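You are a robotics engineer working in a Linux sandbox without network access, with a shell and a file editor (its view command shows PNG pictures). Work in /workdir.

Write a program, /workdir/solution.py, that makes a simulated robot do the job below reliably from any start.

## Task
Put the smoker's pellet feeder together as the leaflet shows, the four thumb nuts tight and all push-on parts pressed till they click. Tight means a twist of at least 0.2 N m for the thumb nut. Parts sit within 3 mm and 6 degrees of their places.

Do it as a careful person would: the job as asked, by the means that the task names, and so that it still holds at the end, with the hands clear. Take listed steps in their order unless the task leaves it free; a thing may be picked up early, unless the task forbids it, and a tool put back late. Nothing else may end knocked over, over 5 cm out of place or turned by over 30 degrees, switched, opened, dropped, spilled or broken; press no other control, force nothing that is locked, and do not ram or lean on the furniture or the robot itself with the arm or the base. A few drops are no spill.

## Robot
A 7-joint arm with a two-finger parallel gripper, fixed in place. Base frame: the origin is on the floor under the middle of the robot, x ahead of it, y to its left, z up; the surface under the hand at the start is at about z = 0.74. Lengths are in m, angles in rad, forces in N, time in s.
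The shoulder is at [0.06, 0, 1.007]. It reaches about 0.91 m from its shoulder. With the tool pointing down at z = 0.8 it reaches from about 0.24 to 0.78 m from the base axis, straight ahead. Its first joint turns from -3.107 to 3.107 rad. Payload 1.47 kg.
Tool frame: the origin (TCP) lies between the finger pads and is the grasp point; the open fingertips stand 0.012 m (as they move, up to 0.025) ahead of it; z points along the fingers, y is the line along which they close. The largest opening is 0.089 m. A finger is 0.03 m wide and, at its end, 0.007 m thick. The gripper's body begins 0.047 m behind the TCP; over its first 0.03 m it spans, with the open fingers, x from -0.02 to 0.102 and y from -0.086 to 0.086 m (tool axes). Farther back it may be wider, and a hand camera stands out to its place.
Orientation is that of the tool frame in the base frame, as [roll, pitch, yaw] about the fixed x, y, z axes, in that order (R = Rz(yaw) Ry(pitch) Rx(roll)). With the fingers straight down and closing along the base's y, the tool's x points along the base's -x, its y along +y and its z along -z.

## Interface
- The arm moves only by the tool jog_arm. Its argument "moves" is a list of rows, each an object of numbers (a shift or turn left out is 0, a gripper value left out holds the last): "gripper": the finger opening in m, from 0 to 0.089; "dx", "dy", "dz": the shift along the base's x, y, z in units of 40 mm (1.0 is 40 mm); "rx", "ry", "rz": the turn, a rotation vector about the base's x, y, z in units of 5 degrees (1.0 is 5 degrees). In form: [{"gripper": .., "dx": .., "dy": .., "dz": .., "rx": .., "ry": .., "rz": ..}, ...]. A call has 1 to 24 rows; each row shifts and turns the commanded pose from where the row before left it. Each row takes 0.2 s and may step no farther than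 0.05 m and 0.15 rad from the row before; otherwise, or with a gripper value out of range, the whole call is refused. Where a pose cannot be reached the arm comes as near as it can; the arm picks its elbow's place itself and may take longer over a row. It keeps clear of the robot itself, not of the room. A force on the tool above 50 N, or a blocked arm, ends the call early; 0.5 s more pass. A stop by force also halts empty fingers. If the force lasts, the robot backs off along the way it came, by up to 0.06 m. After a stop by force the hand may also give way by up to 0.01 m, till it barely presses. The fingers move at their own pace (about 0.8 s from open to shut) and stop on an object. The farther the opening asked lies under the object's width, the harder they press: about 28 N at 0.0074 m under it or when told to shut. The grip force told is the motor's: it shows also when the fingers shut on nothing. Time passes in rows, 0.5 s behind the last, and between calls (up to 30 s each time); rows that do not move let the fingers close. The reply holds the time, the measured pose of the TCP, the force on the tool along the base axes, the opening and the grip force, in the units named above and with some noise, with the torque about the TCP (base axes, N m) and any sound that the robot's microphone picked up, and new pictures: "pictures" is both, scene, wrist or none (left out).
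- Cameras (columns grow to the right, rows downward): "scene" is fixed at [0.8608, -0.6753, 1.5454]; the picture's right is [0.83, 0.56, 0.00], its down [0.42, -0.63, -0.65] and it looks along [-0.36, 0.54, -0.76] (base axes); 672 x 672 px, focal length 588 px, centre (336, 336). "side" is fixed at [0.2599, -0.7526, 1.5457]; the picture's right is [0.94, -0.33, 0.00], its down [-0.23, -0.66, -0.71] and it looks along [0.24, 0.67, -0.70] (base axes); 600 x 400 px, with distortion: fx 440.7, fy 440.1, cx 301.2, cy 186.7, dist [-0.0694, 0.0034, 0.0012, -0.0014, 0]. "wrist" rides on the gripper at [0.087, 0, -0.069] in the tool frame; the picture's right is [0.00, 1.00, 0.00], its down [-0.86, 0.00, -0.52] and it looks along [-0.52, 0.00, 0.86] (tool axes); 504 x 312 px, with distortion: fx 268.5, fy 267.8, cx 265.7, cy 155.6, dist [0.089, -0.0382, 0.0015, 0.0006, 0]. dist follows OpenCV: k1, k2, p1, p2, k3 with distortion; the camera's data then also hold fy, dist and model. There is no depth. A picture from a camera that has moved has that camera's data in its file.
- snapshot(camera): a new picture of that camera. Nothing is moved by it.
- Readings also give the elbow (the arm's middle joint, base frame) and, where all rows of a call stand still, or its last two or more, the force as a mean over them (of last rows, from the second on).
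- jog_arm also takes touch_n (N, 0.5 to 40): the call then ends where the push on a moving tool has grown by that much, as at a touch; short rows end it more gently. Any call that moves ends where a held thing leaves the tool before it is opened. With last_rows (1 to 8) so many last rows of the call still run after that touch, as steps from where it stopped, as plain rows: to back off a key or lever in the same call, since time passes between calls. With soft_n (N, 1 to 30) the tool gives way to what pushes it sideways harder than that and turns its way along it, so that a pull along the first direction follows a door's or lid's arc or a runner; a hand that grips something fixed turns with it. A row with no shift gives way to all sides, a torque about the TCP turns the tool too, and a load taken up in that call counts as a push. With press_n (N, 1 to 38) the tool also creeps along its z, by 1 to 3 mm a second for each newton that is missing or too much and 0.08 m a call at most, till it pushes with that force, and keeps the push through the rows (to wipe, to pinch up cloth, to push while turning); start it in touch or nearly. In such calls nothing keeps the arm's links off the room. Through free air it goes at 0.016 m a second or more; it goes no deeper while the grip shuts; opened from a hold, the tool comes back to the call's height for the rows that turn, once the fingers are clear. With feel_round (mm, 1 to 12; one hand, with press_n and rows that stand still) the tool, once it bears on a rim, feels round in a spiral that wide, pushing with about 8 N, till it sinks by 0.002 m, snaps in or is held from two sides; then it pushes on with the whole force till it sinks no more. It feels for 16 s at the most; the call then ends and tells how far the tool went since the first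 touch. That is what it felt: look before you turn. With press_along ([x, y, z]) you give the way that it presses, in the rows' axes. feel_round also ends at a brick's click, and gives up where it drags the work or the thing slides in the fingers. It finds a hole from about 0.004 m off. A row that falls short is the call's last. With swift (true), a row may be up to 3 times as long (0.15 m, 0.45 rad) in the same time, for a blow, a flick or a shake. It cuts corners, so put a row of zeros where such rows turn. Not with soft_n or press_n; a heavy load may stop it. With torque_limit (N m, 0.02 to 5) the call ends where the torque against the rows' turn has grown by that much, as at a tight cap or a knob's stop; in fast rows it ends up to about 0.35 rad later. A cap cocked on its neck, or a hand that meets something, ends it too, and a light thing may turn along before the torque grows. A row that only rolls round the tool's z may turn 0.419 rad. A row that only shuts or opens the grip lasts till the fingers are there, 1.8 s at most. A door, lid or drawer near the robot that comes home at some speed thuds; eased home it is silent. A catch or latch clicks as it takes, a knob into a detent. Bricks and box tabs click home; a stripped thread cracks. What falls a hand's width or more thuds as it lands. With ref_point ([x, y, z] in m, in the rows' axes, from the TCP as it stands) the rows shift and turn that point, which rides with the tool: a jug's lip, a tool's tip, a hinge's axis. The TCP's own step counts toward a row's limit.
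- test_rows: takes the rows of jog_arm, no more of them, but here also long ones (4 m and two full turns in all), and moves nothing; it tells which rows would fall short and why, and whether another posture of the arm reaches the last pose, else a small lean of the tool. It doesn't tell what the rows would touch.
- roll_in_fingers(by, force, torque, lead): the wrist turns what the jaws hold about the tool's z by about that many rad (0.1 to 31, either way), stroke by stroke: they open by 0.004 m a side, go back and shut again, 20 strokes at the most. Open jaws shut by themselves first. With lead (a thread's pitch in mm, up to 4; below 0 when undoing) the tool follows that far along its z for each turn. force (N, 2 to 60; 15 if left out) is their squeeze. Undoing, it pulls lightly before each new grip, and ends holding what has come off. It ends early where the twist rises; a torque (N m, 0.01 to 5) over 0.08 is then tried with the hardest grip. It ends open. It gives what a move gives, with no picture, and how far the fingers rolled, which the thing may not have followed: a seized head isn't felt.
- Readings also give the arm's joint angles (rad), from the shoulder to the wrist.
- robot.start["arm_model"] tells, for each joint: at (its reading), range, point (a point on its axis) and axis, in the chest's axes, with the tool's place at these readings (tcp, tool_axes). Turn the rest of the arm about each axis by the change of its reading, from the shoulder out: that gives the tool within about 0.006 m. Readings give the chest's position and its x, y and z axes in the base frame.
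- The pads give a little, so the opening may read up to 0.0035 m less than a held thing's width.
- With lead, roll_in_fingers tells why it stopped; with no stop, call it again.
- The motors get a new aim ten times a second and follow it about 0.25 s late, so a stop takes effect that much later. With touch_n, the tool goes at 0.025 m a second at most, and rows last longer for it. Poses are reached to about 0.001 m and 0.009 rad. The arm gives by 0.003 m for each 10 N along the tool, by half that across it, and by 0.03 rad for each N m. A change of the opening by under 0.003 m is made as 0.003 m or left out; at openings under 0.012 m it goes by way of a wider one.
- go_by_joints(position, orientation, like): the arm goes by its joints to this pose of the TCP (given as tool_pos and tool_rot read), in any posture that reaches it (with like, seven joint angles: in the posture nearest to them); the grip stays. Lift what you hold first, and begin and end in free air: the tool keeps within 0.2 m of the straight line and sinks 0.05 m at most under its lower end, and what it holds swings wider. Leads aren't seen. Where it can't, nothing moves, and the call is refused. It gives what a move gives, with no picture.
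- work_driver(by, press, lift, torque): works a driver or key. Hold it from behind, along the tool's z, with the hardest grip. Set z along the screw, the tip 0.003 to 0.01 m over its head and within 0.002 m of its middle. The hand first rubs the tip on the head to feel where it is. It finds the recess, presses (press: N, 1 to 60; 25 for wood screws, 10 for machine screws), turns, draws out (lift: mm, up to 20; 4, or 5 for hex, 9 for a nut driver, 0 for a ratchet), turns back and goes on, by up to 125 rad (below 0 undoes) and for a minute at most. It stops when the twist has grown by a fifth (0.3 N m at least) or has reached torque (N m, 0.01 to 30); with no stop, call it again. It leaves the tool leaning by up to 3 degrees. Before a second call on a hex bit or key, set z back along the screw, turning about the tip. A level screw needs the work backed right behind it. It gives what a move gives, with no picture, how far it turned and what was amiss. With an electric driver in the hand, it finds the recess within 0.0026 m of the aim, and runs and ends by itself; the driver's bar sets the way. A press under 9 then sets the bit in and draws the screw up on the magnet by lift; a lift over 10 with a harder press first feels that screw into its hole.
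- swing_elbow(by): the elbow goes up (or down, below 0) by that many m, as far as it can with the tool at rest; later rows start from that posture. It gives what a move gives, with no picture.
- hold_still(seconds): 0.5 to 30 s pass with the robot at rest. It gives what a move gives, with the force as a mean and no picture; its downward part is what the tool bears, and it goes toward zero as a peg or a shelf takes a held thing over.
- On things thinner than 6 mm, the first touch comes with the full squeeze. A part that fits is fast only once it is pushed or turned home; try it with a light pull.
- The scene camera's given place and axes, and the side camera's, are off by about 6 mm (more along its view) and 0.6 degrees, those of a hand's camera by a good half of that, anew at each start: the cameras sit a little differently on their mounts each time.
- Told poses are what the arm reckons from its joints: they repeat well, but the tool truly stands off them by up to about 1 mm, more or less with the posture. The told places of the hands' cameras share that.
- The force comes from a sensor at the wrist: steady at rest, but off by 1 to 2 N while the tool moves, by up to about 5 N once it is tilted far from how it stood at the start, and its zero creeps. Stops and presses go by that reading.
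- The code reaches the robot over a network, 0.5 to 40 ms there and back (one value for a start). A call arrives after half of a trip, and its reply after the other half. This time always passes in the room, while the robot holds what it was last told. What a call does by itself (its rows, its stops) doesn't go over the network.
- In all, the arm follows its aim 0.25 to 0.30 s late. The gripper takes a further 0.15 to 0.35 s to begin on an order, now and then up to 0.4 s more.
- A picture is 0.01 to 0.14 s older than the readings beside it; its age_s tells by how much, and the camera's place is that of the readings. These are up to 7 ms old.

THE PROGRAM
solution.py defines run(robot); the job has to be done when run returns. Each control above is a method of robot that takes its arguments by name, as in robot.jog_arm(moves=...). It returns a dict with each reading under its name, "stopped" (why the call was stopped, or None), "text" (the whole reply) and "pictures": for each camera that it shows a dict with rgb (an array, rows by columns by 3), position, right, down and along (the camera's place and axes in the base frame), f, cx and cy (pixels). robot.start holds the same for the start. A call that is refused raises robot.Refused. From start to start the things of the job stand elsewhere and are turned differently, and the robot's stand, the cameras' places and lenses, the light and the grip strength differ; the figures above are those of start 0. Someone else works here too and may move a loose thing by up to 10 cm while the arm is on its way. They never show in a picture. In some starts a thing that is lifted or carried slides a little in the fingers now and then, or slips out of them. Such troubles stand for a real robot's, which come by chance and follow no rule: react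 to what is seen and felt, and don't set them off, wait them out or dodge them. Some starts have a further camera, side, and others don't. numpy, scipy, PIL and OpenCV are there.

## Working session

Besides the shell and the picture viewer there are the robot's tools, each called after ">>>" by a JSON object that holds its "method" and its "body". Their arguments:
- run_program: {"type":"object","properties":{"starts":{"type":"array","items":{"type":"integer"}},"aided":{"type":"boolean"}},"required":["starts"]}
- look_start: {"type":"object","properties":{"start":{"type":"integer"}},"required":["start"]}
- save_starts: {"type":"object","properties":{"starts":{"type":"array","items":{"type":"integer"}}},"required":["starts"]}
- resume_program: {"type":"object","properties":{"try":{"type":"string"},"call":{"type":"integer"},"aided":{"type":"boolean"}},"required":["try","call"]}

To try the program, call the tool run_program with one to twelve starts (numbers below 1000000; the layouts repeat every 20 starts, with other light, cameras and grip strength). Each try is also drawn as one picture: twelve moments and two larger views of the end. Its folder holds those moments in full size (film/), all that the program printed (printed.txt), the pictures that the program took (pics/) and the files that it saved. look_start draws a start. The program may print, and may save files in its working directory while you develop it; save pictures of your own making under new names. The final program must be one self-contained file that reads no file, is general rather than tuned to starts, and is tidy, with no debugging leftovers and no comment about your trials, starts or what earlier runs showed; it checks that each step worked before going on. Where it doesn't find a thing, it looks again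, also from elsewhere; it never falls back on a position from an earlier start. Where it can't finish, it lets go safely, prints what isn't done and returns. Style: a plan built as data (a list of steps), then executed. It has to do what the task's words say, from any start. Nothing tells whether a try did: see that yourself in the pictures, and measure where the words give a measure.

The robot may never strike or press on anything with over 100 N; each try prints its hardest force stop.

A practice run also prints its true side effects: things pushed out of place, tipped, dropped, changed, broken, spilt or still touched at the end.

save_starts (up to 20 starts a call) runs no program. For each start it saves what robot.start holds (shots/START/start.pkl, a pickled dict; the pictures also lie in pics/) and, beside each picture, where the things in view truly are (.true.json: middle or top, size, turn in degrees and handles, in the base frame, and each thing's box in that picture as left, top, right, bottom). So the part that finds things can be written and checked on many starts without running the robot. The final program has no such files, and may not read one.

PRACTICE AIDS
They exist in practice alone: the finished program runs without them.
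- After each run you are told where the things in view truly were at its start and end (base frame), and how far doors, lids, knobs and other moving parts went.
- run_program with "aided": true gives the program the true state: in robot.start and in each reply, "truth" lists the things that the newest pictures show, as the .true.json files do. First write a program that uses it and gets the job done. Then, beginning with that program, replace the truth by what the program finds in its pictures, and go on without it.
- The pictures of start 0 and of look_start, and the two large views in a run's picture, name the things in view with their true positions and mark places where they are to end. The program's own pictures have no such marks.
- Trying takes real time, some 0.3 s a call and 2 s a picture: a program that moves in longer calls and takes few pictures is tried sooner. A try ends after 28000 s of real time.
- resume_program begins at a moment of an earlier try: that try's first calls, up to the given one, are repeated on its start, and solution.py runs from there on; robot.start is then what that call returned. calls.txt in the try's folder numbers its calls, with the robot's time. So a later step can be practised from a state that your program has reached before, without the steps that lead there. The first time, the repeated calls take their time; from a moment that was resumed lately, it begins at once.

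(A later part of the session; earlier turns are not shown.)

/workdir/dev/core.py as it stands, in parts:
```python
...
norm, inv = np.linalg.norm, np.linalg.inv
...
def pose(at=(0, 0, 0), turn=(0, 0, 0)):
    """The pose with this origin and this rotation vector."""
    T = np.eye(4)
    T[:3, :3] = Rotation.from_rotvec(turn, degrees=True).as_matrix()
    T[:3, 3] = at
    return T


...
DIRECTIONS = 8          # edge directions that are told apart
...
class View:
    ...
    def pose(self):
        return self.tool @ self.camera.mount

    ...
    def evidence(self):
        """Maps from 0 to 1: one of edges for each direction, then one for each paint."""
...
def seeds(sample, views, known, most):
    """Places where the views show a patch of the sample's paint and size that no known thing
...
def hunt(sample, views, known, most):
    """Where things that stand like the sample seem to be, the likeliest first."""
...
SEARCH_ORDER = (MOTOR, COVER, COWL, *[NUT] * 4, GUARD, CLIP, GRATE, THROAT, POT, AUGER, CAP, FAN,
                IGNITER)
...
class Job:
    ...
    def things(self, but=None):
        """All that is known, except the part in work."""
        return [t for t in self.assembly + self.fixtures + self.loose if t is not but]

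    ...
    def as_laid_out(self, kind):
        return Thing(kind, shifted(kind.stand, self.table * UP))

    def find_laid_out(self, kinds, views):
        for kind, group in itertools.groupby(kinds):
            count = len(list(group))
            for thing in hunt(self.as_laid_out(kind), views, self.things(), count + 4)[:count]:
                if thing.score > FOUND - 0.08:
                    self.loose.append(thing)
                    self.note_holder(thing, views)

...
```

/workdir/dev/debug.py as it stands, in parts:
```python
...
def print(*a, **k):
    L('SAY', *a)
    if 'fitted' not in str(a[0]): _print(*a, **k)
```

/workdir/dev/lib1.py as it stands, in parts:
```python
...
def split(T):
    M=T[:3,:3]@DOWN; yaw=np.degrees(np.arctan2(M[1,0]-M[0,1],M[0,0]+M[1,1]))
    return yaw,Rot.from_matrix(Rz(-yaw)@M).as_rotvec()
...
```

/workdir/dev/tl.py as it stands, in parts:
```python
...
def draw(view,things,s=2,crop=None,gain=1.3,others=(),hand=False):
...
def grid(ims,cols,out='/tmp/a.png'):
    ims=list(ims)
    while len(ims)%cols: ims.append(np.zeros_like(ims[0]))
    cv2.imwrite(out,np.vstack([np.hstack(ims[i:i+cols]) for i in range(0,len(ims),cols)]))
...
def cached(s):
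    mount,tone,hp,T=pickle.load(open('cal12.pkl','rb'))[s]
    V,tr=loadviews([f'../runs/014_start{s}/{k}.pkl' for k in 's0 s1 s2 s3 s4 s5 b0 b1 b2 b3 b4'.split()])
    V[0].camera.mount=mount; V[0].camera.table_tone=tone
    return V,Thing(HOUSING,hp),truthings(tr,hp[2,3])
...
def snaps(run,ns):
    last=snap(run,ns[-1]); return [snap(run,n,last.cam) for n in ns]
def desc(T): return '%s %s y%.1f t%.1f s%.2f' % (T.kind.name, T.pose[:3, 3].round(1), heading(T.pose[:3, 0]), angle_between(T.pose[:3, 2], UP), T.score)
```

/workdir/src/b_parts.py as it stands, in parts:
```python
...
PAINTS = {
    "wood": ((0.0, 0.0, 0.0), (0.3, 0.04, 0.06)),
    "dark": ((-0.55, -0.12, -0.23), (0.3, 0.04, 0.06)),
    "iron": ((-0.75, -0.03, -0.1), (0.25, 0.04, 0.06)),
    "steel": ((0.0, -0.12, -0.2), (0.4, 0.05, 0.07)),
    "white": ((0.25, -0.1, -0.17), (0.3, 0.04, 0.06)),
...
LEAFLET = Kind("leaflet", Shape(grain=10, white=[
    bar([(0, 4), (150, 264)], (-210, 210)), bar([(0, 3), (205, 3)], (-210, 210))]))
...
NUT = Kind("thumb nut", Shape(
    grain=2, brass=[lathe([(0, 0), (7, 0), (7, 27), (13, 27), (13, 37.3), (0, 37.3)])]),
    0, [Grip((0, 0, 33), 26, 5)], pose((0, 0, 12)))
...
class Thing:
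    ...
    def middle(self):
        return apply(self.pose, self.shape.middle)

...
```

```bash
cd /workdir; cat src/f_arm.py; cat dev/debug.py dev/tl.py dev/t4.py dev/t5.py dev/r dev/lg dev/build.sh
```

```text
# ---------------------------------------------------------------- the arm

class Trouble(Exception):
    """Something didn't go as planned; the step may be tried again."""


class Slip(Trouble):
    """The part has left the fingers."""


def row(shift=(0, 0, 0), turn=(0, 0, 0)):
    values = np.r_[np.asarray(shift) / 40, np.asarray(turn) / 5].tolist()
    return dict(zip(("dx", "dy", "dz", "rx", "ry", "rz"), values))


def fingers(opening):
    return {"gripper": min(opening, 89) / 1000}


class Arm:
    """The robot's moves, with its readings and the pose that it was last told to take."""

    def __init__(self, robot):
        self.robot, self.clicks, self.holding = robot, 0, False
        self.read(robot.start)
        self.aim = self.pose

    def read(self, reply):
        self.reply, self.stopped = reply, reply.get("stopped")
        turn = Rotation.from_euler("xyz", reply["tool_rot"]).as_rotvec(degrees=True)
        self.pose = pose(np.array(reply["tool_pos"]) * 1000, turn)
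        self.opening, self.twist = reply["gripper_width"] * 1000, reply["wrist_torque"][2]
        self.clicks += any(sound in str(reply.get("heard")) for sound in ("snap", "click"))

    @property
    def yaw(self):
        """The hand's yaw, counted on as the last joint stands."""
        yaw = yaw_and_lean(self.pose)[0]
        by_joint = heading(self.pose[:3, 3] - SHOULDER) + 180 - np.degrees(
            self.reply["joint angles"][6])
        return yaw + 360 * round((by_joint - yaw) / 360)

    def jog(self, rows, **options):
        for first in range(0, len(rows), 24):
            try:
                self.read(self.robot.jog_arm(moves=rows[first:first + 24], **options))
            except self.robot.Refused as refusal:
                self.aim = self.pose
                raise Trouble(f"a move was refused: {refusal}") from refusal
            if self.stopped:
                self.aim = self.pose
            if self.holding and (self.opening < 3 or "left the tool" in str(self.stopped)):
                self.holding = False
                raise Slip("it slipped out of the fingers")
            if self.stopped:
                break

    def rows_to(self, target, step):
        shift, turn = target[:3, 3] - self.aim[:3, 3], turn_between(self.aim, target)
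        count = int(max(norm(shift) / step, norm(turn) / 8.4)) + 1
        self.aim = target
        return [row(shift / count, turn / count)] * count

    def move(self, *path, step=45, settle=0, opening=None):
        """Goes through free air along a path of poses; past the first, the fingers take up
        the opening."""
        rows = self.rows_to(path[0], step)
        rest = [r for target in path[1:] for r in self.rows_to(target, step)] + [row()] * settle
        self.jog(rows + [{**r, **fingers(opening)} if opening else r for r in rest])
        if self.stopped:
            raise Trouble("the arm was stopped on its way")
        if norm(self.pose[:3, 3] - self.aim[:3, 3]) > (2 if settle else 12):
            self.jog([row()] * 2)
            if norm(self.pose[:3, 3] - self.aim[:3, 3]) > 2:
                self.aim = self.pose

    def align(self, target, tip=(0, 0, 0), within=0.5):
        """Brings the hand to a pose, most exactly so at the point tip of the tool frame."""
        self.move(target, step=15, settle=2)
        for _ in range(3):
            at = apply(self.pose, tip)
            off, turn = apply(target, tip) - at, turn_between(self.pose, target)
            if norm(off[:2]) < within and abs(off[2]) < 1.2 and norm(turn) < 0.8:
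                break
            self.move(shifted(turned(self.aim, 0.6 * turn * (norm(turn) >= 0.8), at), 0.6 * off),
                      step=15, settle=2)

    def feel(self, by, force, step=2.0):
        """Moves slowly until it pushes with this force; tells whether it came to that."""
        self.jog(self.rows_to(shifted(self.aim, by), step), touch_n=force)
        return bool(self.stopped)

    def push(self, force, travel):
        """Pushes down. The arm would give way outward, so it is steered a little inward."""
        inward = unit((SHOULDER - self.aim[:3, 3]) * (1, 1, 0))
        give = 0.7 * force
        return self.feel(0.17 * give * inward - (give + travel) * UP, force, step=1.5)

    def feel_round(self):
        """Seeks the hole under the held part, and then eases off."""
        self.jog([row()] * 4, press_n=8, feel_round=3, press_along=[0, 0, -1])
        self.aim = self.pose
        self.feel(-8 * UP, 3)

    def open(self, opening):
        self.holding = False
        self.jog([fingers(opening)])

    def shut(self):
        self.jog([fingers(0)])
        self.holding = self.opening > 3

    def can_turn(self, by):
        return "every row is in reach" in self.robot.test_rows(moves=[row(turn=by * UP)])["text"]

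    def picture(self):
        return self.robot.snapshot(camera="wrist")["pictures"]["wrist"]["rgb"]


# ================================================================ development log
import pickle as _pk, time as _tm, os as _os
np.set_printoptions(suppress=True, precision=2, linewidth=200)
_log = open("log.txt", "w"); _n = [0, 0]; _job = [None]
def L(*a): _print(*a, file=_log, flush=True)
_print = print
def _wrap(cls, name, after=None, before=None):
    f = getattr(cls, name)
    def g(self, *a, **k):
        if before: before(self, *a, **k)
        r = f(self, *a, **k)
        if after: after(self, r, *a, **k)
        return r
    setattr(cls, name, g)
_SKIP = ('t','tool_pos','tool_rot','ft_force','wrist_torque','gripper_width','grip_force','joint angles','elbow','chest position','chest axes','pictures','truth','text','stopped','mean force',"joints allow a turn about the tool's z of",'arm_model')
def _read(s, r, rep):
    _n[1] += 1
    L('   #%d' % (_n[1] - 1), rep['t'], s.pose[:3, 3].round(1), 'y%.1f l%.1f' % (yaw_and_lean(s.pose)[0], angle_between(s.pose[:3, 2], -UP)), 'F', rep['ft_force'], 'Mz', s.twist, 'w%.1f' % s.opening, 'g%.0f' % rep['grip_force'],
      (s.stopped or '').replace('stopped in row ', 'S').replace(': the force on the tool changed by as much as', ' touch')[:70], {k: v for k, v in rep.items() if k not in _SKIP and not k.startswith('stopped in')} or '')
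_wrap(Arm, 'read', _read)
for _m in ('feel', 'feel_round', 'open', 'shut'):
    _wrap(Arm, _m, before=lambda s, *a, _m=_m, **k: L('  ', _m, *[x for x in a if np.size(x) < 4]))
def _turn(s, r, by): _n[1] += 1; L('   can_turn', by, r)
_wrap(Arm, 'can_turn', _turn)
_truth = [None]
def _picture(s):
    rep = s.robot.snapshot(camera="wrist"); _truth[0] = rep.get('truth')
    if rep.get('heard'): L('   heard in snapshot', rep['heard'])
    return rep["pictures"]["wrist"]["rgb"]
Arm.picture = _picture
def _st(T): return (T.kind.name, T.pose, T.score, T.place)
def _look(s, v):
    _n[0] += 1; _n[1] += 1
    tr = s.part and _truth[0] and [t for t in _truth[0] if t['name'] == s.part.kind.name]
    at = s.part and (s.held() if s.arm.holding and s.grasp else s.part).middle
    tr = tr and min(tr, key=lambda t: norm(np.array(t['centre']) * 1e3 - at))
    L('  look', _n[0], 'call', _n[1] - 1, *(['truth', np.array(tr['centre']) * 1e3, tr['yaw']] if tr else []))
    _pk.dump(dict(rgb=v.rgb.astype(np.uint8), tool=v.tool, opening=v.opening, camera=vars(s.camera), table=s.table, t=s.arm.reply['t'], truth=_truth[0],
                  assembly=[_st(t) for t in s.assembly], fixtures=[_st(t) for t in s.fixtures], loose=[_st(t) for t in s.loose],
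                  part=s.part and _st(s.part), grasp=s.grasp and vars(s.grasp), holding=s.arm.holding), open('v%03d.pkl' % _n[0], 'wb'))
_wrap(Job, 'look', _look)
def _d(T): return '%s %s y%.1f t%.1f s%.2f' % (T.kind.name, T.pose[:3, 3].round(1), heading(T.pose[:3, 0]), lean_of(T.pose), T.score)
_wrap(Job, 'find_everything', lambda s, r: [L('found', _d(t)) for t in s.things()])
_wrap(Job, 'do', before=lambda s, step: L('STEP', step.kind.name, 'cpu %.0f' % _tm.process_time(), 't', s.arm.reply['t']))
_wrap(Job, 'search', lambda s, r, *a: L(' SEARCH ->', _d(s.part)), lambda s, *a: (L(' search'), s.arm.robot.snapshot(camera='scene'), _n.__setitem__(1, _n[1] + 1)))
_wrap(Job, 'approach', lambda s, r, *a: L(' approach', _d(s.part), 'cost %.1f' % r[0].cost, r[0].to_seat))
_wrap(Job, 'take', lambda s, r, *a: L(' took', _d(s.part), 'hold', s.grasp.hold[:3, 3]))
_h = [None]
def _slide(s, r):
    c = s.grasp.hold @ inv(_h[0]); m = apply(_h[0], s.part.shape.middle)
    if norm(c - np.eye(4)) > 1e-6: L(' SLIDE', apply(c, m) - m, turn_between(np.eye(4), c))
_wrap(Job, 'look_holding', _slide, lambda s: _h.__setitem__(0, s.grasp.hold))
_wrap(Job, 'look_at_seat', lambda s, r, *a: L(' seat', r[:3, 3], 'housing', s.assembly[0].pose[:3, 3], '%.2f' % heading(s.assembly[0].pose[:3, 0])))
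_wrap(Job, 'gap', lambda s, r, seat: L(' gap %.1f' % r, 'off', (s.held().pose[:2, 3] - seat[:2, 3])))
_wrap(Job, 'free_swing', lambda s, r, *a: L(' swing', np.array(r)))
_wrap(Job, 'twist_on', lambda s, r, *a: L(' TWIST %.2f' % r))
_wrap(Job, 'put_down', before=lambda s, g: L(' PUT DOWN', g[:3, 3], lean_of(g)))
_wrap(Job, 'confirm', lambda s, r, *a: L(' confirmed', _d(s.part)))
_init = Trouble.__init__
def _tinit(s, *a): L('TROUBLE', *a); _print('trouble at call', _n[1], *a); _init(s, *a)
Trouble.__init__ = _tinit
_polish = polish
def polish(thing, views, *a, **k):
    r = _polish(thing, views, *a, **k)
    if len(views) == 1: L('  like', _d(r))
    return r
def print(*a, **k):
    L('SAY', *a)
    if 'fitted' not in str(a[0]): _print(*a, **k)
from core import *
import pickle,glob,time
np.set_printoptions(suppress=True,linewidth=200,precision=2)
def toolof(st):
    return pose(np.array(st['tool_pos'])*1e3,Rotation.from_euler('xyz',st['tool_rot']).as_rotvec(degrees=True))
def loadviews(files,cam=None):
    V=[];tr=[]
    for f in files:
        p,st,t=pickle.load(open(f,'rb'))
        if cam is None: cam=Camera(p,toolof(st))
        V.append(View(cam,p['rgb'],toolof(st),st['gripper_width']*1e3)); tr+=t or []
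    return V,tr
def draw(view,things,s=2,crop=None,gain=1.3,others=(),hand=False):
    im=cv2.resize(view.rgb[...,::-1].copy(),None,fx=s,fy=s,interpolation=cv2.INTER_CUBIC); im=(255*np.clip(im/255*gain,0,1)**0.75).astype(np.uint8)
    for t in things:
        for u in view.outline(t,[o for o in (*things,*others) if o is not t])[1]:
            cv2.circle(im,tuple(np.round(((u+.5)*s-.5)*16).astype(int).tolist()),9,(0,255,0),-1,cv2.LINE_AA,4)
    if hand:
        m=cv2.resize(view.finger_mask().astype(np.uint8),None,fx=s,fy=s,interpolation=0); cv2.drawContours(im,cv2.findContours(m,cv2.RETR_LIST,1)[0],-1,(255,0,255),1)
    if crop is not None: im=im[int(crop[1]*s):int(crop[3]*s),int(crop[0]*s):int(crop[2]*s)]
    return im
def zoom(view,things,R=None,px=300,**k):
    t=things[0]; R=R or int(min(150,t.shape.radius*1.2*268/norm(t.middle-view.pose[:3,3])+4))
    u=np.clip(view.project(t.middle),(R,R),(504-R,312-R)).astype(int)
    return cv2.resize(draw(view,things,px/(2*R),(u[0]-R,u[1]-R,u[0]+R,u[1]+R),**k),(px,px))
def grid(ims,cols,out='/tmp/a.png'):
    ims=list(ims)
    while len(ims)%cols: ims.append(np.zeros_like(ims[0]))
    cv2.imwrite(out,np.vstack([np.hstack(ims[i:i+cols]) for i in range(0,len(ims),cols)]))
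def yawof(T): return np.degrees(np.arctan2(T[1,0],T[0,0]))
KINDS=[POT,IGNITER,GRATE,AUGER,CAP,COVER,NUT,MOTOR,CLIP,FAN,COWL,THROAT,GUARD]
def truthings(tr,z=740):
    out=[]
    for t in tr:
        k=[k for k in KINDS if k.name==t['name']]
        if not k: continue
        T=pose((t['centre'][0]*1e3,t['centre'][1]*1e3,z),(0,0,t['yaw']))
        if k[0] is MOTOR: T=T@pose((10,0,0))
        T=T@k[0].stand
        if all(o.kind is not k[0] or norm(o.pose[:3,3]-T[:3,3])>5 for o in out): out.append(Thing(k[0],T))
    return out
def calibrated(s):
    V,tr=loadviews([f'../runs/014_start{s}/{k}.pkl' for k in 's0 s1 s2 s3 s4 s5 b0 b1 b2 b3 b4'.split()])
    h=Thing(HOUSING,pose((570,0,740),(0,0,-90)))
    h.pose=fit([h],V[5:],[20,20,2,0,0,20],reaches=(12,9,6,4,3,2,1.5),calibrate=True)@h.pose
    V[0].camera.table_tone=np.median(np.vstack([v.tone[::4,::4].reshape(-1,3) for v in V[:6]]),0)
    return V,h,truthings(tr,h.pose[2,3])
def cached(s):
    mount,tone,hp,T=pickle.load(open('cal12.pkl','rb'))[s]
    V,tr=loadviews([f'../runs/014_start{s}/{k}.pkl' for k in 's0 s1 s2 s3 s4 s5 b0 b1 b2 b3 b4'.split()])
    V[0].camera.mount=mount; V[0].camera.table_tone=tone
    return V,Thing(HOUSING,hp),truthings(tr,hp[2,3])
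ALL={k.name:k for k in KINDS+[HOUSING,LEAFLET,BOARD,CRADLE]}
class Snap: pass
def snap(run,n,cam=None):
    d=pickle.load(open(f'/workdir/runs/{run}/v{n:03d}.pkl','rb')); s=Snap()
    if cam is None: cam=Camera.__new__(Camera); vars(cam).update(d['camera'])
    s.cam=cam; s.view=View(cam,d['rgb'],d['tool'],d['opening']); s.d=d
    mk=lambda t: Thing(ALL[t[0]],*t[1:])
    s.assembly,s.fixtures,s.loose=([mk(t) for t in d[k]] for k in ('assembly','fixtures','loose'))
    s.things=s.assembly+s.fixtures+s.loose; s.table=d['table']
    s.part=d['part'] and mk(d['part'])
    s.held=s.part.at(d['tool']@d['grasp']['hold']) if d['holding'] and s.part and d['grasp'] else None
    return s
def snaps(run,ns):
    last=snap(run,ns[-1]); return [snap(run,n,last.cam) for n in ns]
def desc(T): return '%s %s y%.1f t%.1f s%.2f' % (T.kind.name, T.pose[:3, 3].round(1), heading(T.pose[:3, 0]), angle_between(T.pose[:3, 2], UP), T.score)
from tl import *
import sys
for s in map(int,sys.argv[1:]):
    V,h,T=cached(s); lv=pose((0,0,740))
    L=hunt(Thing(LEAFLET,lv),V[:6],[h],1)[:1]; asm=[h]; out=[]
    for st in PLAN:
        t=[t for t in T if t.kind is st.kind][0]; T.remove(t); t0=time.time()
        g=plan_grasp(t,[h.pose@st.seat@spin(k) for k in range(0,360,st.kind.period or 15)],asm+L+T,740)
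        if g:
            a=t.pose@inv(g.hold); b=g.goal@inv(g.hold)
            out.append('%s %.0f/%.0f>%.0f c%.0f w%.0f %.1fs'%(st.kind.name.split()[-1],yaw_and_lean(a)[0],yaw_and_lean(a)[1][1],yaw_and_lean(b)[0],g.cost,g.width,time.time()-t0))
        else: out.append(st.kind.name+' NONE')
        asm.append(Thing(st.kind,h.pose@st.seat))
    print(s,' | '.join(out))
from tl import *
import sys
for run in sys.argv[1:]:
    t0=time.time(); j=Job.__new__(Job)
    if 'start' in run:
        k=int(run.split('start')[1])%20
        S=snaps(run,list(range(1,11))+[16]); V=[s.view for s in S[:10]]; s=S[-1]; j.table=s.table; h=s.assembly[0]
        T=cached(k)[2] if k<12 else None
    else:
        V,h,T=cached(int(run)); V=V[:6]; j.table=h.pose[2,3]
    j.loose=[]; j.assembly=[h]
    j.fixtures=hunt(Thing(LEAFLET,pose((0,0,740))),V,[h],3)[:1]
    j.find_laid_out(SEARCH_ORDER,V)
    print(run,len(j.loose),' | '.join('%s %.2f%s'%(t.kind.name.split()[-1],t.score,'' if T is None or t.kind not in KINDS else '(%.0f)'%min(norm(o.middle-t.middle) for o in T if o.kind is t.kind)) for t in j.things()[1:]),round(time.time()-t0),flush=True)
#!/bin/bash
export OMP_NUM_THREADS=1 OPENBLAS_NUM_THREADS=1 PYTHONPATH=/workdir/dev:$PYTHONPATH
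cd /workdir/dev; timeout ${T:-550} python3 "$@"
#!/bin/bash
# lg RUN from to : compact log lines between two line patterns / numbers
sed -n "$2,$3p" /workdir/runs/$1/log.txt | sed 's/stopped in row/S/; s/: the force on the tool changed by as much.*//; s/  */ /g; s/\[ /[/g; s/, /,/g' | grep -v '^ like' | cut -c1-${W:-150}
#!/bin/bash
# build.sh: dev/core.py only; build.sh dev: solution.py with the log; build.sh final: plain solution.py
cd /workdir/src; python3 - <<'P'
import glob
open('/workdir/dev/core.py','w').write('\n\n\n'.join(open(f).read().strip('\n') for f in sorted(glob.glob('[a-y]_*.py')))+'\n')
P
[ "$1" = dev ] && cat /workdir/dev/core.py /workdir/dev/debug.py > /workdir/solution.py
[ "$1" = final ] && cp /workdir/dev/core.py /workdir/solution.py
true
```

```bash
cd /workdir; cat src/g_job.py
```

```text
# ---------------------------------------------------------------- the job

TABLE = 740.0           # about; it is measured at the housing
FOUND = 0.5             # least score of a thing that counts as seen
SURVEY = [(720, a) for a in (-42, -21, 0, 21, 42)] + [(480, a) for a in (50, 25, 0, -25, -50)]
SEARCH_ORDER = (MOTOR, COVER, COWL, *[NUT] * 4, GUARD, CLIP, GRATE, THROAT, POT, AUGER, CAP, FAN,
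                IGNITER)
HOLDER = pose((0, 60, 12))      # the igniter's place on the board
PITCH = 1.0             # of the studs' thread
TIGHT = 0.2             # N m
ATTEMPTS = 10           # for each step


@dataclass
class Step:
    kind: Kind
    seat: np.ndarray    # its place in the housing's frame
    on: Kind            # the part that takes it
    lead: float         # how far above its seat it stands if it misses its hole
    snug: float = 0.0   # how far above its seat it stands before it is pressed or screwed
    finish: str = "rest"


PLAN = [
    Step(POT, pose((-128, 0, 9)), HOUSING, 7),
    Step(IGNITER, pose((-152, 54, 13)), HOUSING, 30, 1.5, "click"),
    Step(GRATE, pose((-128, 0, 12)), POT, 39),
    Step(AUGER, pose((-5.7, 0, 72), (0, 90, 0)), HOUSING, 11),
    Step(CAP, pose((52, 0, 78)), HOUSING, 7, 1, "click"),
    Step(COVER, pose((-18, 0, 68)), HOUSING, 16),
    Step(NUT, pose((-58, -36, 70)), HOUSING, 13.5, 6.6, "screw"),
    Step(NUT, pose((-58, 36, 70)), HOUSING, 13.5, 6.6, "screw"),
    Step(MOTOR, pose((128, 0, 9)), HOUSING, 16.5),
    Step(NUT, pose((128, -58, 12.5)), HOUSING, 13, 6.6, "screw"),
    Step(NUT, pose((128, 58, 12.5)), HOUSING, 13, 6.6, "screw"),
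    Step(CLIP, pose((80.5, 0, 63.7)), MOTOR, 13.5, 3, "click"),
    Step(FAN, pose((128, 0, 120.5)), MOTOR, 14, 2.5, "click"),
    Step(COWL, pose((128, 0, 117)), MOTOR, 18, 1.5, "click"),
    Step(THROAT, pose((14, 0, 95)), COVER, 11),
    Step(GUARD, pose((14, 0, 131)), THROAT, 16),
]


class Job:
    def __init__(self, robot):
        self.arm = Arm(robot)
        self.camera = Camera(robot.start["pictures"]["wrist"], self.arm.pose)
        self.table = TABLE
        self.assembly = []      # the housing, then the parts fitted so far
        self.fixtures = []      # leaflet, board and cradle
        self.loose = []         # parts that wait on the table
        self.part = None        # the part in work, where it last rested
        self.grasp = None       # how the hand holds it

    def things(self, but=None):
        """All that is known, except the part in work."""
        return [t for t in self.assembly + self.fixtures + self.loose if t is not but]

    def goals(self, step):
        """The poses that the part may have in its seat."""
        every = 3 if step.kind is AUGER else step.kind.period or 15
        return [self.assembly[0].pose @ step.seat @ spin(turn) for turn in range(0, 360, every)]

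    def in_seat(self, step):
        seat = min(self.goals(step), key=lambda goal: norm(turn_between(goal, self.part.pose)))
        off = self.part.pose[:3, 3] - seat[:3, 3]
        turn = norm(turn_between(seat, nearest_alike(self.part, seat)))
        return norm(off[:2]) < 2.5 and off[2] < step.snug + 3 and turn < 5

    # ---- getting about and looking

    def look(self):
        return View(self.camera, self.arm.picture(), self.arm.pose, self.arm.opening)

    def travel(self, goal, opening=None):
        """Goes up and across to above the goal, over everything that stands loose."""
        arm, things = self.arm, self.things()
        boxes = hand_boxes(max(arm.opening, opening or 0))
        if arm.holding:
            points = apply(self.grasp.hold, self.part.shape.points)
            boxes = np.concatenate([boxes, [[points.min(0)], [points.max(0)]]], axis=1)
        elif self.part:
            things.append(self.part)
        ceiling = max([self.table + 60] + [t.top for t in self.loose]) + 15
        arm.move(*route(arm.aim, arm.yaw, goal, boxes, cloud_of(things), ceiling),
                 settle=2, opening=opening)

    def view_from(self, tool):
        self.travel(tool, opening=89)
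        return self.look()

    def view_down(self, place, distance=380):
        yaw = heading(place - SHOULDER) + 180
        return self.view_from(looking_at(place, yaw, -31, distance, self.camera.mount))

    def survey(self):
        base = pose(SHOULDER * (1, 1, 0))
        return [self.view_down(apply(base @ spin(angle), (far, 0, self.table)))
                for far, angle in SURVEY]

    def find_everything(self):
        for _ in range(2):
            views = self.survey()
            self.camera.table_tone = np.median([v.tone[::4, ::4] for v in views], axis=(0, 1, 2))
            housing = best_of(hunt(Thing(HOUSING, pose(TABLE * UP)), views, [], 2))
            if housing and housing.score > FOUND:
                break
            self.table += 40    # so that the next look is from farther off
        else:
            raise Trouble("the housing isn't to be seen")
        self.assembly.append(housing)
        leaflet = best_of(hunt(Thing(LEAFLET, pose(TABLE * UP)), views, [housing], 3))
        if leaflet and leaflet.score > FOUND:
            self.fixtures.append(leaflet)
        self.calibrate()
        self.find_laid_out(SEARCH_ORDER, views)

    def calibrate(self):
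        """Looks at the housing from all round, to learn how the camera truly sits."""
        housing, views = self.assembly[0], []
        housing.place = np.eye(4)
        middle = housing.pose[:3, 3] + 50 * UP
        ahead = heading(middle - SHOULDER)
        for yaw, tilt in ((180, -25), (270, 0), (180, 0), (90, 0), (20, 0)):
            views.append(self.view_from(
                looking_at(middle, ahead + yaw, tilt, 220, self.camera.mount)))
        housing.pose = fit([housing], views, [20, 20, 2, 0, 0, 20], calibrate=True,
                           reaches=(12, 9, 6, 4, 3, 2, 1.5)) @ housing.pose
        self.table = housing.pose[2, 3]

    def as_laid_out(self, kind):
        return Thing(kind, shifted(kind.stand, self.table * UP))

    def find_laid_out(self, kinds, views):
        for kind, group in itertools.groupby(kinds):
            count = len(list(group))
            for thing in hunt(self.as_laid_out(kind), views, self.things(), count + 4)[:count]:
                if thing.score > FOUND - 0.08:
                    self.loose.append(thing)
                    self.note_holder(thing, views)

    def note_holder(self, thing, views):
        """Notes the cradle that the auger is laid out on, or the board with the igniter."""
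        nuts = [nut.middle for nut in self.loose if nut.kind is NUT]
        if thing.kind is AUGER:
            holder = Thing(CRADLE, thing.pose @ inv(AUGER.stand))
        elif thing.kind is IGNITER and nuts:
            yaw = heading(thing.middle - np.mean(nuts, axis=0)) - 90
            guess = Thing(BOARD, pose(thing.pose[:3, 3]) @ spin(yaw) @ inv(HOLDER))
            holder = polish(guess, views, self.things(), reaches=(12, 9, 6, 4, 3, 2, 1.5))
        else:
            return
        self.fixtures = [t for t in self.fixtures if t.kind is not holder.kind] + [holder]

    def review(self, views):
        """Seeks anew those waiting parts that these views should show and don't."""
        gone = []
        for thing in self.loose:
            others, skin = self.things(but=thing), apply(thing.pose, thing.shape.skin[:60])
            clear = [view for view in views if view.shows(skin, others).mean() > 0.7]
            if clear and polish(thing, clear, others).score < FOUND - 0.1:
                gone.append(thing)
        self.loose = [thing for thing in self.loose if thing not in gone]
        self.find_laid_out([thing.kind for thing in gone], views)

    def search(self, step):
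        """Finds the part: first round where it was last known to be, then everywhere."""
        kind = step.kind
        for last in ([self.part] if self.part else []) + [None, None]:
            views = self.survey() if not last else [
                self.view_down(last.middle * (1, 1, 0) + (0, y, self.table), 330) for y in (-70, 70)]
            self.review(views)
            known = self.things()
            laid_out = hunt(self.as_laid_out(kind), views, known, 4)
            found = laid_out + hunt_fallen(kind, views, known, self.table)
            seat = Thing(kind, self.goals(step)[0])
            view = max(views, key=lambda v: v.merit(seat.middle))
            if view.frames(seat.middle):
                found += [match_loosely(seat.at(shifted(seat.pose, rise * UP)), view, views, known,
                                        5) for rise in (0, step.snug, step.lead)]
            best = max(found, key=lambda t: t.score + 0.04 * t.plumb, default=None)
            if best and best.score > FOUND:
                self.part = best
                if best in laid_out:
                    self.note_holder(best, views)
                return
        raise Trouble("it isn't to be seen")

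    # ---- taking a part, and putting it down

    def plan(self, step):
        """A grasp that gets the part into its seat, or else one that turns it for a better."""
        part, others = self.part, self.things()
        if part.plumb or part.kind in (AUGER, IGNITER):
            grasp = plan_grasp(part, self.goals(step), others, self.table)
            if grasp:
                return grasp
        spot = free_spot(part, others, self.table)
        for rest in sorted(part.shape.rests(part.kind.period),
                           key=lambda T: angle_between(T[2, :3], step.seat[2, :3])):
            goals = [pose(spot) @ spin(yaw) @ rest @ spin(turn) for yaw in range(0, 360, 30)
                     for turn in range(0, 360, part.kind.period or 15)]
            grasp = plan_grasp(part, goals, others, self.table)
            if grasp:
                grasp.to_seat = False
                return grasp
        raise Trouble("the hand can't get at it")

    def approach(self, step):
        """Goes to just above the part and follows small shifts of it; returns the grasp, and
        the views on the way."""
        part, others = self.part, self.things()
        for _ in range(3):
            grasp, views = self.plan(step), []
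            for back in (100, 50):
                above = within_reach(backed(part.pose @ inv(grasp.hold), back))
                if views:
                    self.arm.move(above, settle=2)
                else:
                    self.travel(above, grasp.width + ROOM_TO_TAKE)
                views.append(self.look())
                seen = polish(part, views[-1:], others)
                if seen.score < FOUND + 0.05:
                    seen = match_near(part, views[-1], views[-1:], others, 15)
                if seen.score < FOUND - 0.05:
                    raise Trouble("it isn't where it was")
                seen.pose = nearest_alike(seen, part.pose)
                moved = norm(seen.middle - part.middle), norm(turn_between(seen.pose, part.pose))
                part.pose = seen.pose
                if moved[0] > 4 or moved[1] > 6:
                    break
            else:
                return grasp, views
        raise Trouble("it doesn't stay in its place")

    def take(self, step):
        arm, part, others = self.arm, self.part, self.things()
        grasp, views = self.approach(step)
        spread = [3, 3, 0.4, 0, 0, 4] if part.plumb else [3, 3, 2, 3, 3, 4]
        part.pose = fit([part], views, spread, others, (2, 1.5)) @ part.pose
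        tool = part.pose @ inv(grasp.hold)
        arm.align(backed(tool, 35), within=0.9)
        if arm.feel(tool[:3, 2] * 35, 5, step=4):
            arm.move(backed(arm.aim, 40), step=15)
            raise Trouble("the fingers met something on their way down")
        arm.jog([row()] * 2)
        arm.shut()
        views.append(self.look())
        part.pose = fit([part], views, spread, others, (2, 1.5)) @ part.pose
        part.pose = polish(part, views[-1:], others, reaches=(3, 2, 1.5)).pose
        grasp.hold, self.grasp = inv(arm.pose) @ part.pose, grasp
        if not -4 < arm.opening - grasp.width < 1.5 or likeness(part, views[-1:], others)[0] < 0.3:
            self.let_go(ROOM_TO_TAKE)
            raise Trouble("the fingers didn't close on it rightly")

    def lift(self):
        self.arm.move(within_reach(shifted(self.arm.aim, 30 * UP)), step=10)

    def held(self):
        return self.part.at(self.arm.pose @ self.grasp.hold)

    def look_holding(self):
        """Takes a view, and corrects the hold if the part has slid between the pads."""
        view, held = self.look(), self.held()

        def merit(thing):
            return likeness(thing, [view])[0]

        sunk = max((held.at(shifted(held.pose, -by * UP)) for by in np.arange(-6, 18, 0.6)),
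                   key=merit)
        swung = sunk.at(fit([sunk], [view], [3, 0, 3, 0, 5, 0], reaches=(8, 6, 4, 3, 2, 1.5),
                            axes=view.tool[:3, :3]) @ sunk.pose)
        for other, margin in ((sunk, 0.12), (swung, 0.2)):
            if merit(other) > merit(held) + margin:
                held = other
        self.grasp.hold = inv(view.tool) @ held.pose
        view.carried = [held]
        return view

    def let_go(self, room=ROOM_TO_LEAVE):
        self.arm.open(self.grasp.width + room)
        self.arm.move(within_reach(backed(self.arm.aim, 45)), step=15, settle=2)

    def put_down(self, goal):
        """Sets the held part down in this pose, outside of the assembly."""
        arm, above = self.arm, shifted(goal, 25 * UP)
        self.lift()
        self.travel(above @ inv(self.grasp.hold))
        self.look_holding()
        arm.align(above @ inv(self.grasp.hold), within=0.9)
        arm.feel(-40 * UP, 4)
        self.part.pose = goal
        self.let_go()

    # ---- fitting a part

    def look_at_seat(self, step, views):
        """Adds a view, corrects by it the pose of what takes the part, and returns the seat."""
        views.append(self.look_holding())
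        motion = fit(self.assembly, views[-1:], [5, 5, 0, 0, 0, 2], reaches=(6, 4, 2.5))
        for thing in self.assembly:
            thing.pose = motion @ thing.pose
        carrier = next(thing for thing in self.assembly if thing.kind is step.on)
        others = self.things(but=carrier)
        carrier.pose = fit([carrier], views, [1, 1, 0, 0, 0, 0.5], others, (2, 1.5)) @ carrier.pose
        return carrier.pose @ inv(carrier.place) @ self.part.place

    def gap(self, seat):
        return self.held().pose[2, 3] - seat[2, 3]

    def insert(self, step):
        """Carries the held part to its seat and lowers it into that."""
        arm, grasp, views = self.arm, self.grasp, []
        self.part.place = inv(self.assembly[0].pose) @ grasp.goal
        self.lift()
        self.travel(shifted(grasp.goal @ inv(grasp.hold), (step.lead + 30) * UP))
        seat = self.look_at_seat(step, views)
        for _ in range(3):
            arm.move(shifted(seat @ inv(grasp.hold), (step.lead + 7) * UP), step=20, settle=2)
            seat = self.look_at_seat(step, views)
            arm.align(shifted(seat @ inv(grasp.hold), (step.lead + 4) * UP), grasp.hold[:3, 3])
            for force in (3, 8, None, 8):
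                if force:
                    arm.push(force, self.gap(seat) + 2)
                else:
                    arm.feel_round()
                if self.gap(seat) < step.snug + 2:
                    self.part.pose = seat
                    return
        raise Trouble("it doesn't go into its seat")

    def rest(self, step):
        self.arm.push(5, 2)
        self.let_go()

    def click(self, step):
        """Presses the part home in the grip, or else with the shut fingers on its top."""
        arm = self.arm
        if not arm.clicks:
            arm.push(22, step.snug + 2)
        self.let_go()
        if not arm.clicks:
            top = np.r_[self.part.pose[:2, 3], self.part.top + step.snug + 5 + fingertip(0)]
            arm.move(hand_pose(top + 20 * UP, arm.yaw), step=15)
            arm.open(0)
            arm.align(hand_pose(top, arm.yaw))
            arm.feel(-12 * UP, 3)
            for force in (28, 39):
                if not arm.clicks:
                    arm.push(force, step.snug + 2)
            arm.move(shifted(arm.aim, 40 * UP), step=15, settle=2)
        if not arm.clicks:
            raise Trouble("it didn't click")

    def free_swing(self, at, opening):
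        """The yaws between which the upright hand can turn at this place."""
        cloud, boxes, yaw, ends = cloud_of(self.things()), hand_boxes(opening), self.arm.yaw, []
        for more in (-2, 2):
            turn = 0
            while abs(turn) < 90 and clearance(hand_pose(at, yaw + turn + more), boxes, cloud) > 2.6:
                turn += more
            while abs(turn) > 6 and not self.arm.can_turn(turn):
                turn -= 3 * more
            ends.append(yaw + turn)
        if ends[1] - ends[0] < 15:
            raise Trouble("the hand has no room to turn it")
        return ends

    def screw(self, step):
        """Runs the nut down stroke by stroke, then turns on until its twist is high enough."""
        arm, grip = self.arm, step.kind.grips[0]
        seat_height = (self.assembly[0].pose @ step.seat)[2, 3]
        at = np.r_[self.part.pose[:2, 3],
                   seat_height + grip.at[2] + fingertip(grip.width) - grip.depth]
        opening = grip.width + 7
        arm.open(opening)
        arm.move(hand_pose(at, arm.yaw), step=15, settle=2)
        low, high = self.free_swing(at, opening)
        arm.align(hand_pose(at, low))

        count = int((high - low) / 23) + 1
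        turn, strokes = (high - low) / count * UP, 23 // (2 * count + 3)
        stroke = count * [row(turn=turn)] + [fingers(0)] + count * [row(turn=-turn)] + [row()]
        for _ in range(int((step.snug / PITCH + 3) * 360 / (high - low) / strokes) + 1):
            arm.aim = arm.pose
            rows = [fingers(opening)] + arm.rows_to(hand_pose(at, low), 45) + stroke
            arm.jog(rows + (strokes - 1) * ([fingers(opening)] + stroke), torque_limit=0.15)
            if arm.stopped or arm.opening < grip.width - 4:
                break
        arm.aim = arm.pose
        twist = 0
        for margin in (0.06, 0.06, 0.04, 0.02):
            if twist < TIGHT + margin:
                twist = max(twist, self.twist_on(at, low, min(high, low + 45), opening))
        self.let_go()
        if twist < TIGHT + 0.02:
            raise Trouble("the nut doesn't come tight")

    def twist_on(self, at, low, high, opening):
        """Takes a new grip and turns in small steps; returns the highest twist that it felt."""
        arm, twist = self.arm, 0
        arm.open(opening)
        arm.align(hand_pose(at, high))
        unloaded = arm.twist
        arm.jog([fingers(0)])
        while arm.yaw > low + 2 and twist < TIGHT + 0.07:
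            arm.move(turned(arm.aim, -3 * UP, at), settle=1)
            twist = max(twist, arm.twist - unloaded)
        return twist

    def confirm(self, step):
        """Checks in a picture that the part sits in its seat. One that has clicked or come
        tight has been felt to."""
        seen = polish(self.part, [self.look()], self.things(), reaches=(3, 2, 1.5))
        if seen.score > FOUND - 0.1 and norm(seen.middle - self.part.middle) < 2.5:
            self.part.pose = seen.pose
        elif step.finish == "rest":
            raise Trouble("it isn't seen to sit in its seat")

    def do(self, step):
        """Fits one part. After a trouble it looks where the part is, and goes on from there."""
        arm, trouble = self.arm, None
        self.part = next((thing for thing in self.loose if thing.kind is step.kind), None)
        self.loose = [thing for thing in self.loose if thing is not self.part]
        for _ in range(ATTEMPTS):
            try:
                if arm.holding:
                    self.put_down(self.part.pose)
                if trouble or not self.part:
                    self.search(step)
                trouble, arm.clicks = None, 0
                if self.attempt(step):
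                    self.part.place = inv(self.assembly[0].pose) @ min(
                        self.goals(step), key=lambda goal: norm(turn_between(goal, self.part.pose)))
                    self.assembly.append(self.part)
                    self.part = None
                    return
            except Trouble as error:
                trouble = error
                if isinstance(error, Slip):
                    self.part.pose = self.held().pose
        raise trouble or Trouble("it can't be turned the right way up")

    def attempt(self, step):
        """Tells whether the part is fitted, and not only turned for a new grasp."""
        seated = self.in_seat(step)
        if seated and step.finish == "rest":
            return True
        self.take(step)
        if not self.grasp.to_seat:
            self.put_down(self.grasp.goal)
            return False
        if not seated:
            self.insert(step)
        getattr(self, step.finish)(step)
        self.confirm(step)
        return True

    def withdraw(self):
        """Puts back what the hand still holds, and raises the hand."""
        for _ in range(3):
            try:
                if self.arm.holding:
                    self.put_down(self.part.pose)
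                return self.arm.move(within_reach(shifted(self.arm.aim, 80 * UP)), settle=2)
            except Trouble as trouble:
                print(f"while withdrawing: {trouble}")


def run(robot):
    job, to_do = Job(robot), list(PLAN)
    try:
        job.find_everything()
        while to_do:
            job.do(to_do[0])
            print(f"{to_do.pop(0).kind.name}: fitted")
    except Trouble as trouble:
        print(f"{to_do[0].kind.name}: {trouble}")
        print("not done:", ", ".join(step.kind.name for step in to_do))
    job.withdraw()
```

```bash
cd /workdir/dev; cat > t6.py <<'E'
from tl import *
import sys
ims=[]
for run in sys.argv[1:]:
    j=Job.__new__(Job)
    if 'start' in run:
        k=int(run.split('start')[1])%20
        S=snaps(run,list(range(1,11))+[16]); V=[s.view for s in S[:10]]; s=S[-1]; j.table=s.table; h=s.assembly[0]
        T=cached(k)[2]
    else:
        V,h,T=cached(int(run)); V=V[:6]; j.table=h.pose[2,3]
    j.loose=[]; j.assembly=[h]
    j.fixtures=hunt(Thing(LEAFLET,pose((0,0,740))),V,[h],3)[:1]
    j.find_laid_out(SEARCH_ORDER[:3],V)
    nuts=[t for t in T if t.kind is NUT]
    print(run,[t.middle.round() for t in nuts])
    sd=seeds(j.as_laid_out(NUT),V,j.things(),20)
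    for p,v in sd: print('  seed',p.round(),V.index(v),round(min(norm(p-t.middle) for t in nuts)))
    for t in hunt(j.as_laid_out(NUT),V,j.things(),8): print('  ',desc(t),round(min(norm(t.middle-o.middle) for o in nuts)))
E
./r t6.py 015_start1 6 7
```

```text
015_start1 [array([ 495., -332.,  775.]), array([ 496., -392.,  775.]), array([ 555., -330.,  775.]), array([ 556., -390.,  775.])]
  seed [ 495. -400.  775.] 8 8
  seed [ 493. -335.  775.] 8 4
  seed [584. 343. 775.] 4 674
  seed [607. 344. 775.] 3 676
  seed [ 550. -323.  775.] 1 9
  seed [ 705. -110.  775.] 1 267
  seed [608. 309. 775.] 2 641
  seed [ 457. -196.  775.] 7 141
  seed [ 558. -399.  775.] 8 9
  seed [975.  73. 775.] 3 582
  seed [925. -32. 775.] 2 476
  seed [ 731. -107.  775.] 1 284
  seed [697. 237. 775.] 7 585
  seed [593. 366. 775.] 4 698
  seed [708. 196. 775.] 2 548
  seed [ 630. -349.  775.] 1 78
  seed [578.  53. 775.] 6 383
  seed [ 631. -276.  775.] 2 93
  seed [866. -51. 775.] 2 418
  seed [948. 216. 775.] 2 673
   thumb nut [ 494.4 -331.5  751.7] y-8.7 t0.0 s0.81 1
   thumb nut [ 496.1 -391.8  751.7] y-4.0 t0.0 s0.81 1
   thumb nut [ 554.6 -330.   751.7] y3.9 t0.0 s0.80 1
   thumb nut [594.7 326.  751.7] y-0.1 t0.0 s0.34 657
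   thumb nut [593.4 361.4 751.7] y7.8 t0.0 s0.30 693
   thumb nut [ 462.2 -182.   751.7] y5.4 t0.0 s0.25 153
   thumb nut [ 703.1 -102.7  751.7] y-4.0 t0.0 s0.22 271
6 [array([ 482., -396.,  776.]), array([ 497., -454.,  776.]), array([ 541., -381.,  776.]), array([ 555., -440.,  776.])]
  seed [439. 228. 776.] 4 618
  seed [ 483. -398.  776.] 0 2
  seed [ 499. -461.  776.] 0 7
  seed [ 431. -128.  776.] 5 273
  seed [ 632. -217.  776.] 2 188
  seed [539. 227. 776.] 4 608
  seed [722.  95. 776.] 3 510
  seed [ 559. -447.  776.] 0 8
  seed [702. 214. 776.] 2 617
  seed [587.  43. 776.] 3 427
  seed [ 601. -405.  776.] 1 57
  seed [649. 200. 776.] 2 591
  seed [593.  16. 776.] 3 400
  seed [563. 245. 776.] 3 627
  seed [ 623. -387.  776.] 1 82
  seed [520. 248. 776.] 4 630
  seed [785. 156. 776.] 3 590
  seed [ 543. -377.  776.] 1 5
  seed [695. -99. 776.] 1 321
  seed [856. 151. 776.] 2 619
   thumb nut [ 556.3 -440.1  752.1] y0.3 t0.0 s0.76 2
   thumb nut [ 498.6 -454.3  752.1] y4.7 t0.0 s0.74 2
   thumb nut [ 482.2 -396.6  752.1] y6.8 t0.0 s0.74 1
   thumb nut [534.6 237.3 752.1] y-5.8 t0.0 s0.36 618
   thumb nut [434.2 234.7 752.1] y-3.4 t0.0 s0.33 625
   thumb nut [ 434.3 -114.7  752.1] y-0.0 t0.0 s0.32 285
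   thumb nut [729.7 104.4 752.1] y6.3 t0.0 s0.32 521
   thumb nut [ 619.  -220.9  752.1] y12.1 t0.0 s0.16 178
7 [array([ 437., -351.,  776.]), array([ 407., -403.,  776.]), array([ 489., -381.,  776.]), array([ 459., -433.,  776.])]
  seed [ 437. -350.  776.] 0 2
  seed [ 460. -438.  776.] 0 5
  seed [ 490. -381.  776.] 0 1
  seed [582. 363. 776.] 3 729
  seed [586. 314. 776.] 2 681
  seed [563. 312. 776.] 5 675
  seed [ 412. -390.  776.] 0 14
  seed [ 543. -430.  776.] 1 73
  seed [709. 221. 776.] 2 633
  seed [738. 157. 776.] 3 591
  seed [598. 234. 776.] 3 607
  seed [558. 345. 776.] 4 706
  seed [ 504. -216.  776.] 5 151
  seed [896. -65. 776.] 2 516
  seed [725.  14. 776.] 1 460
  seed [806. 179. 776.] 3 644
  seed [565. 369. 776.] 4 732
  seed [822.  75. 776.] 3 565
  seed [609. 351. 776.] 3 723
  seed [882. 175. 776.] 2 681
   thumb nut [ 489.6 -379.9  752.2] y-5.3 t0.0 s0.77 1
   thumb nut [ 437.2 -351.2  752.2] y7.0 t0.0 s0.76 1
   thumb nut [ 458.2 -432.3  752.2] y-12.8 t0.0 s0.75 1
   thumb nut [593.9 345.1 752.2] y-5.4 t0.0 s0.40 714
   thumb nut [ 414.5 -394.1  752.2] y14.1 t0.0 s0.39 12
   thumb nut [ 538.8 -432.2  752.2] y5.7 t0.0 s0.34 72
   thumb nut [583.3 322.2 752.2] y-2.9 t0.0 s0.23 689
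```

```bash
cd /workdir/dev; cat > t7.py <<'E'
from tl import *
S=snaps('015_start1',list(range(1,11))+[16]); V=[s.view for s in S[:10]]
ims=[]
for i in (0,1,8,4):
    v=V[i]; e=v.evidence()[DIRECTIONS+list(PAINTS).index('brass')]
    ims+= [draw(v,[],1), cv2.cvtColor((e*255).astype(np.uint8),cv2.COLOR_GRAY2BGR)]
grid(ims,2)
E
./r t7.py
```

```text
(no output)
```

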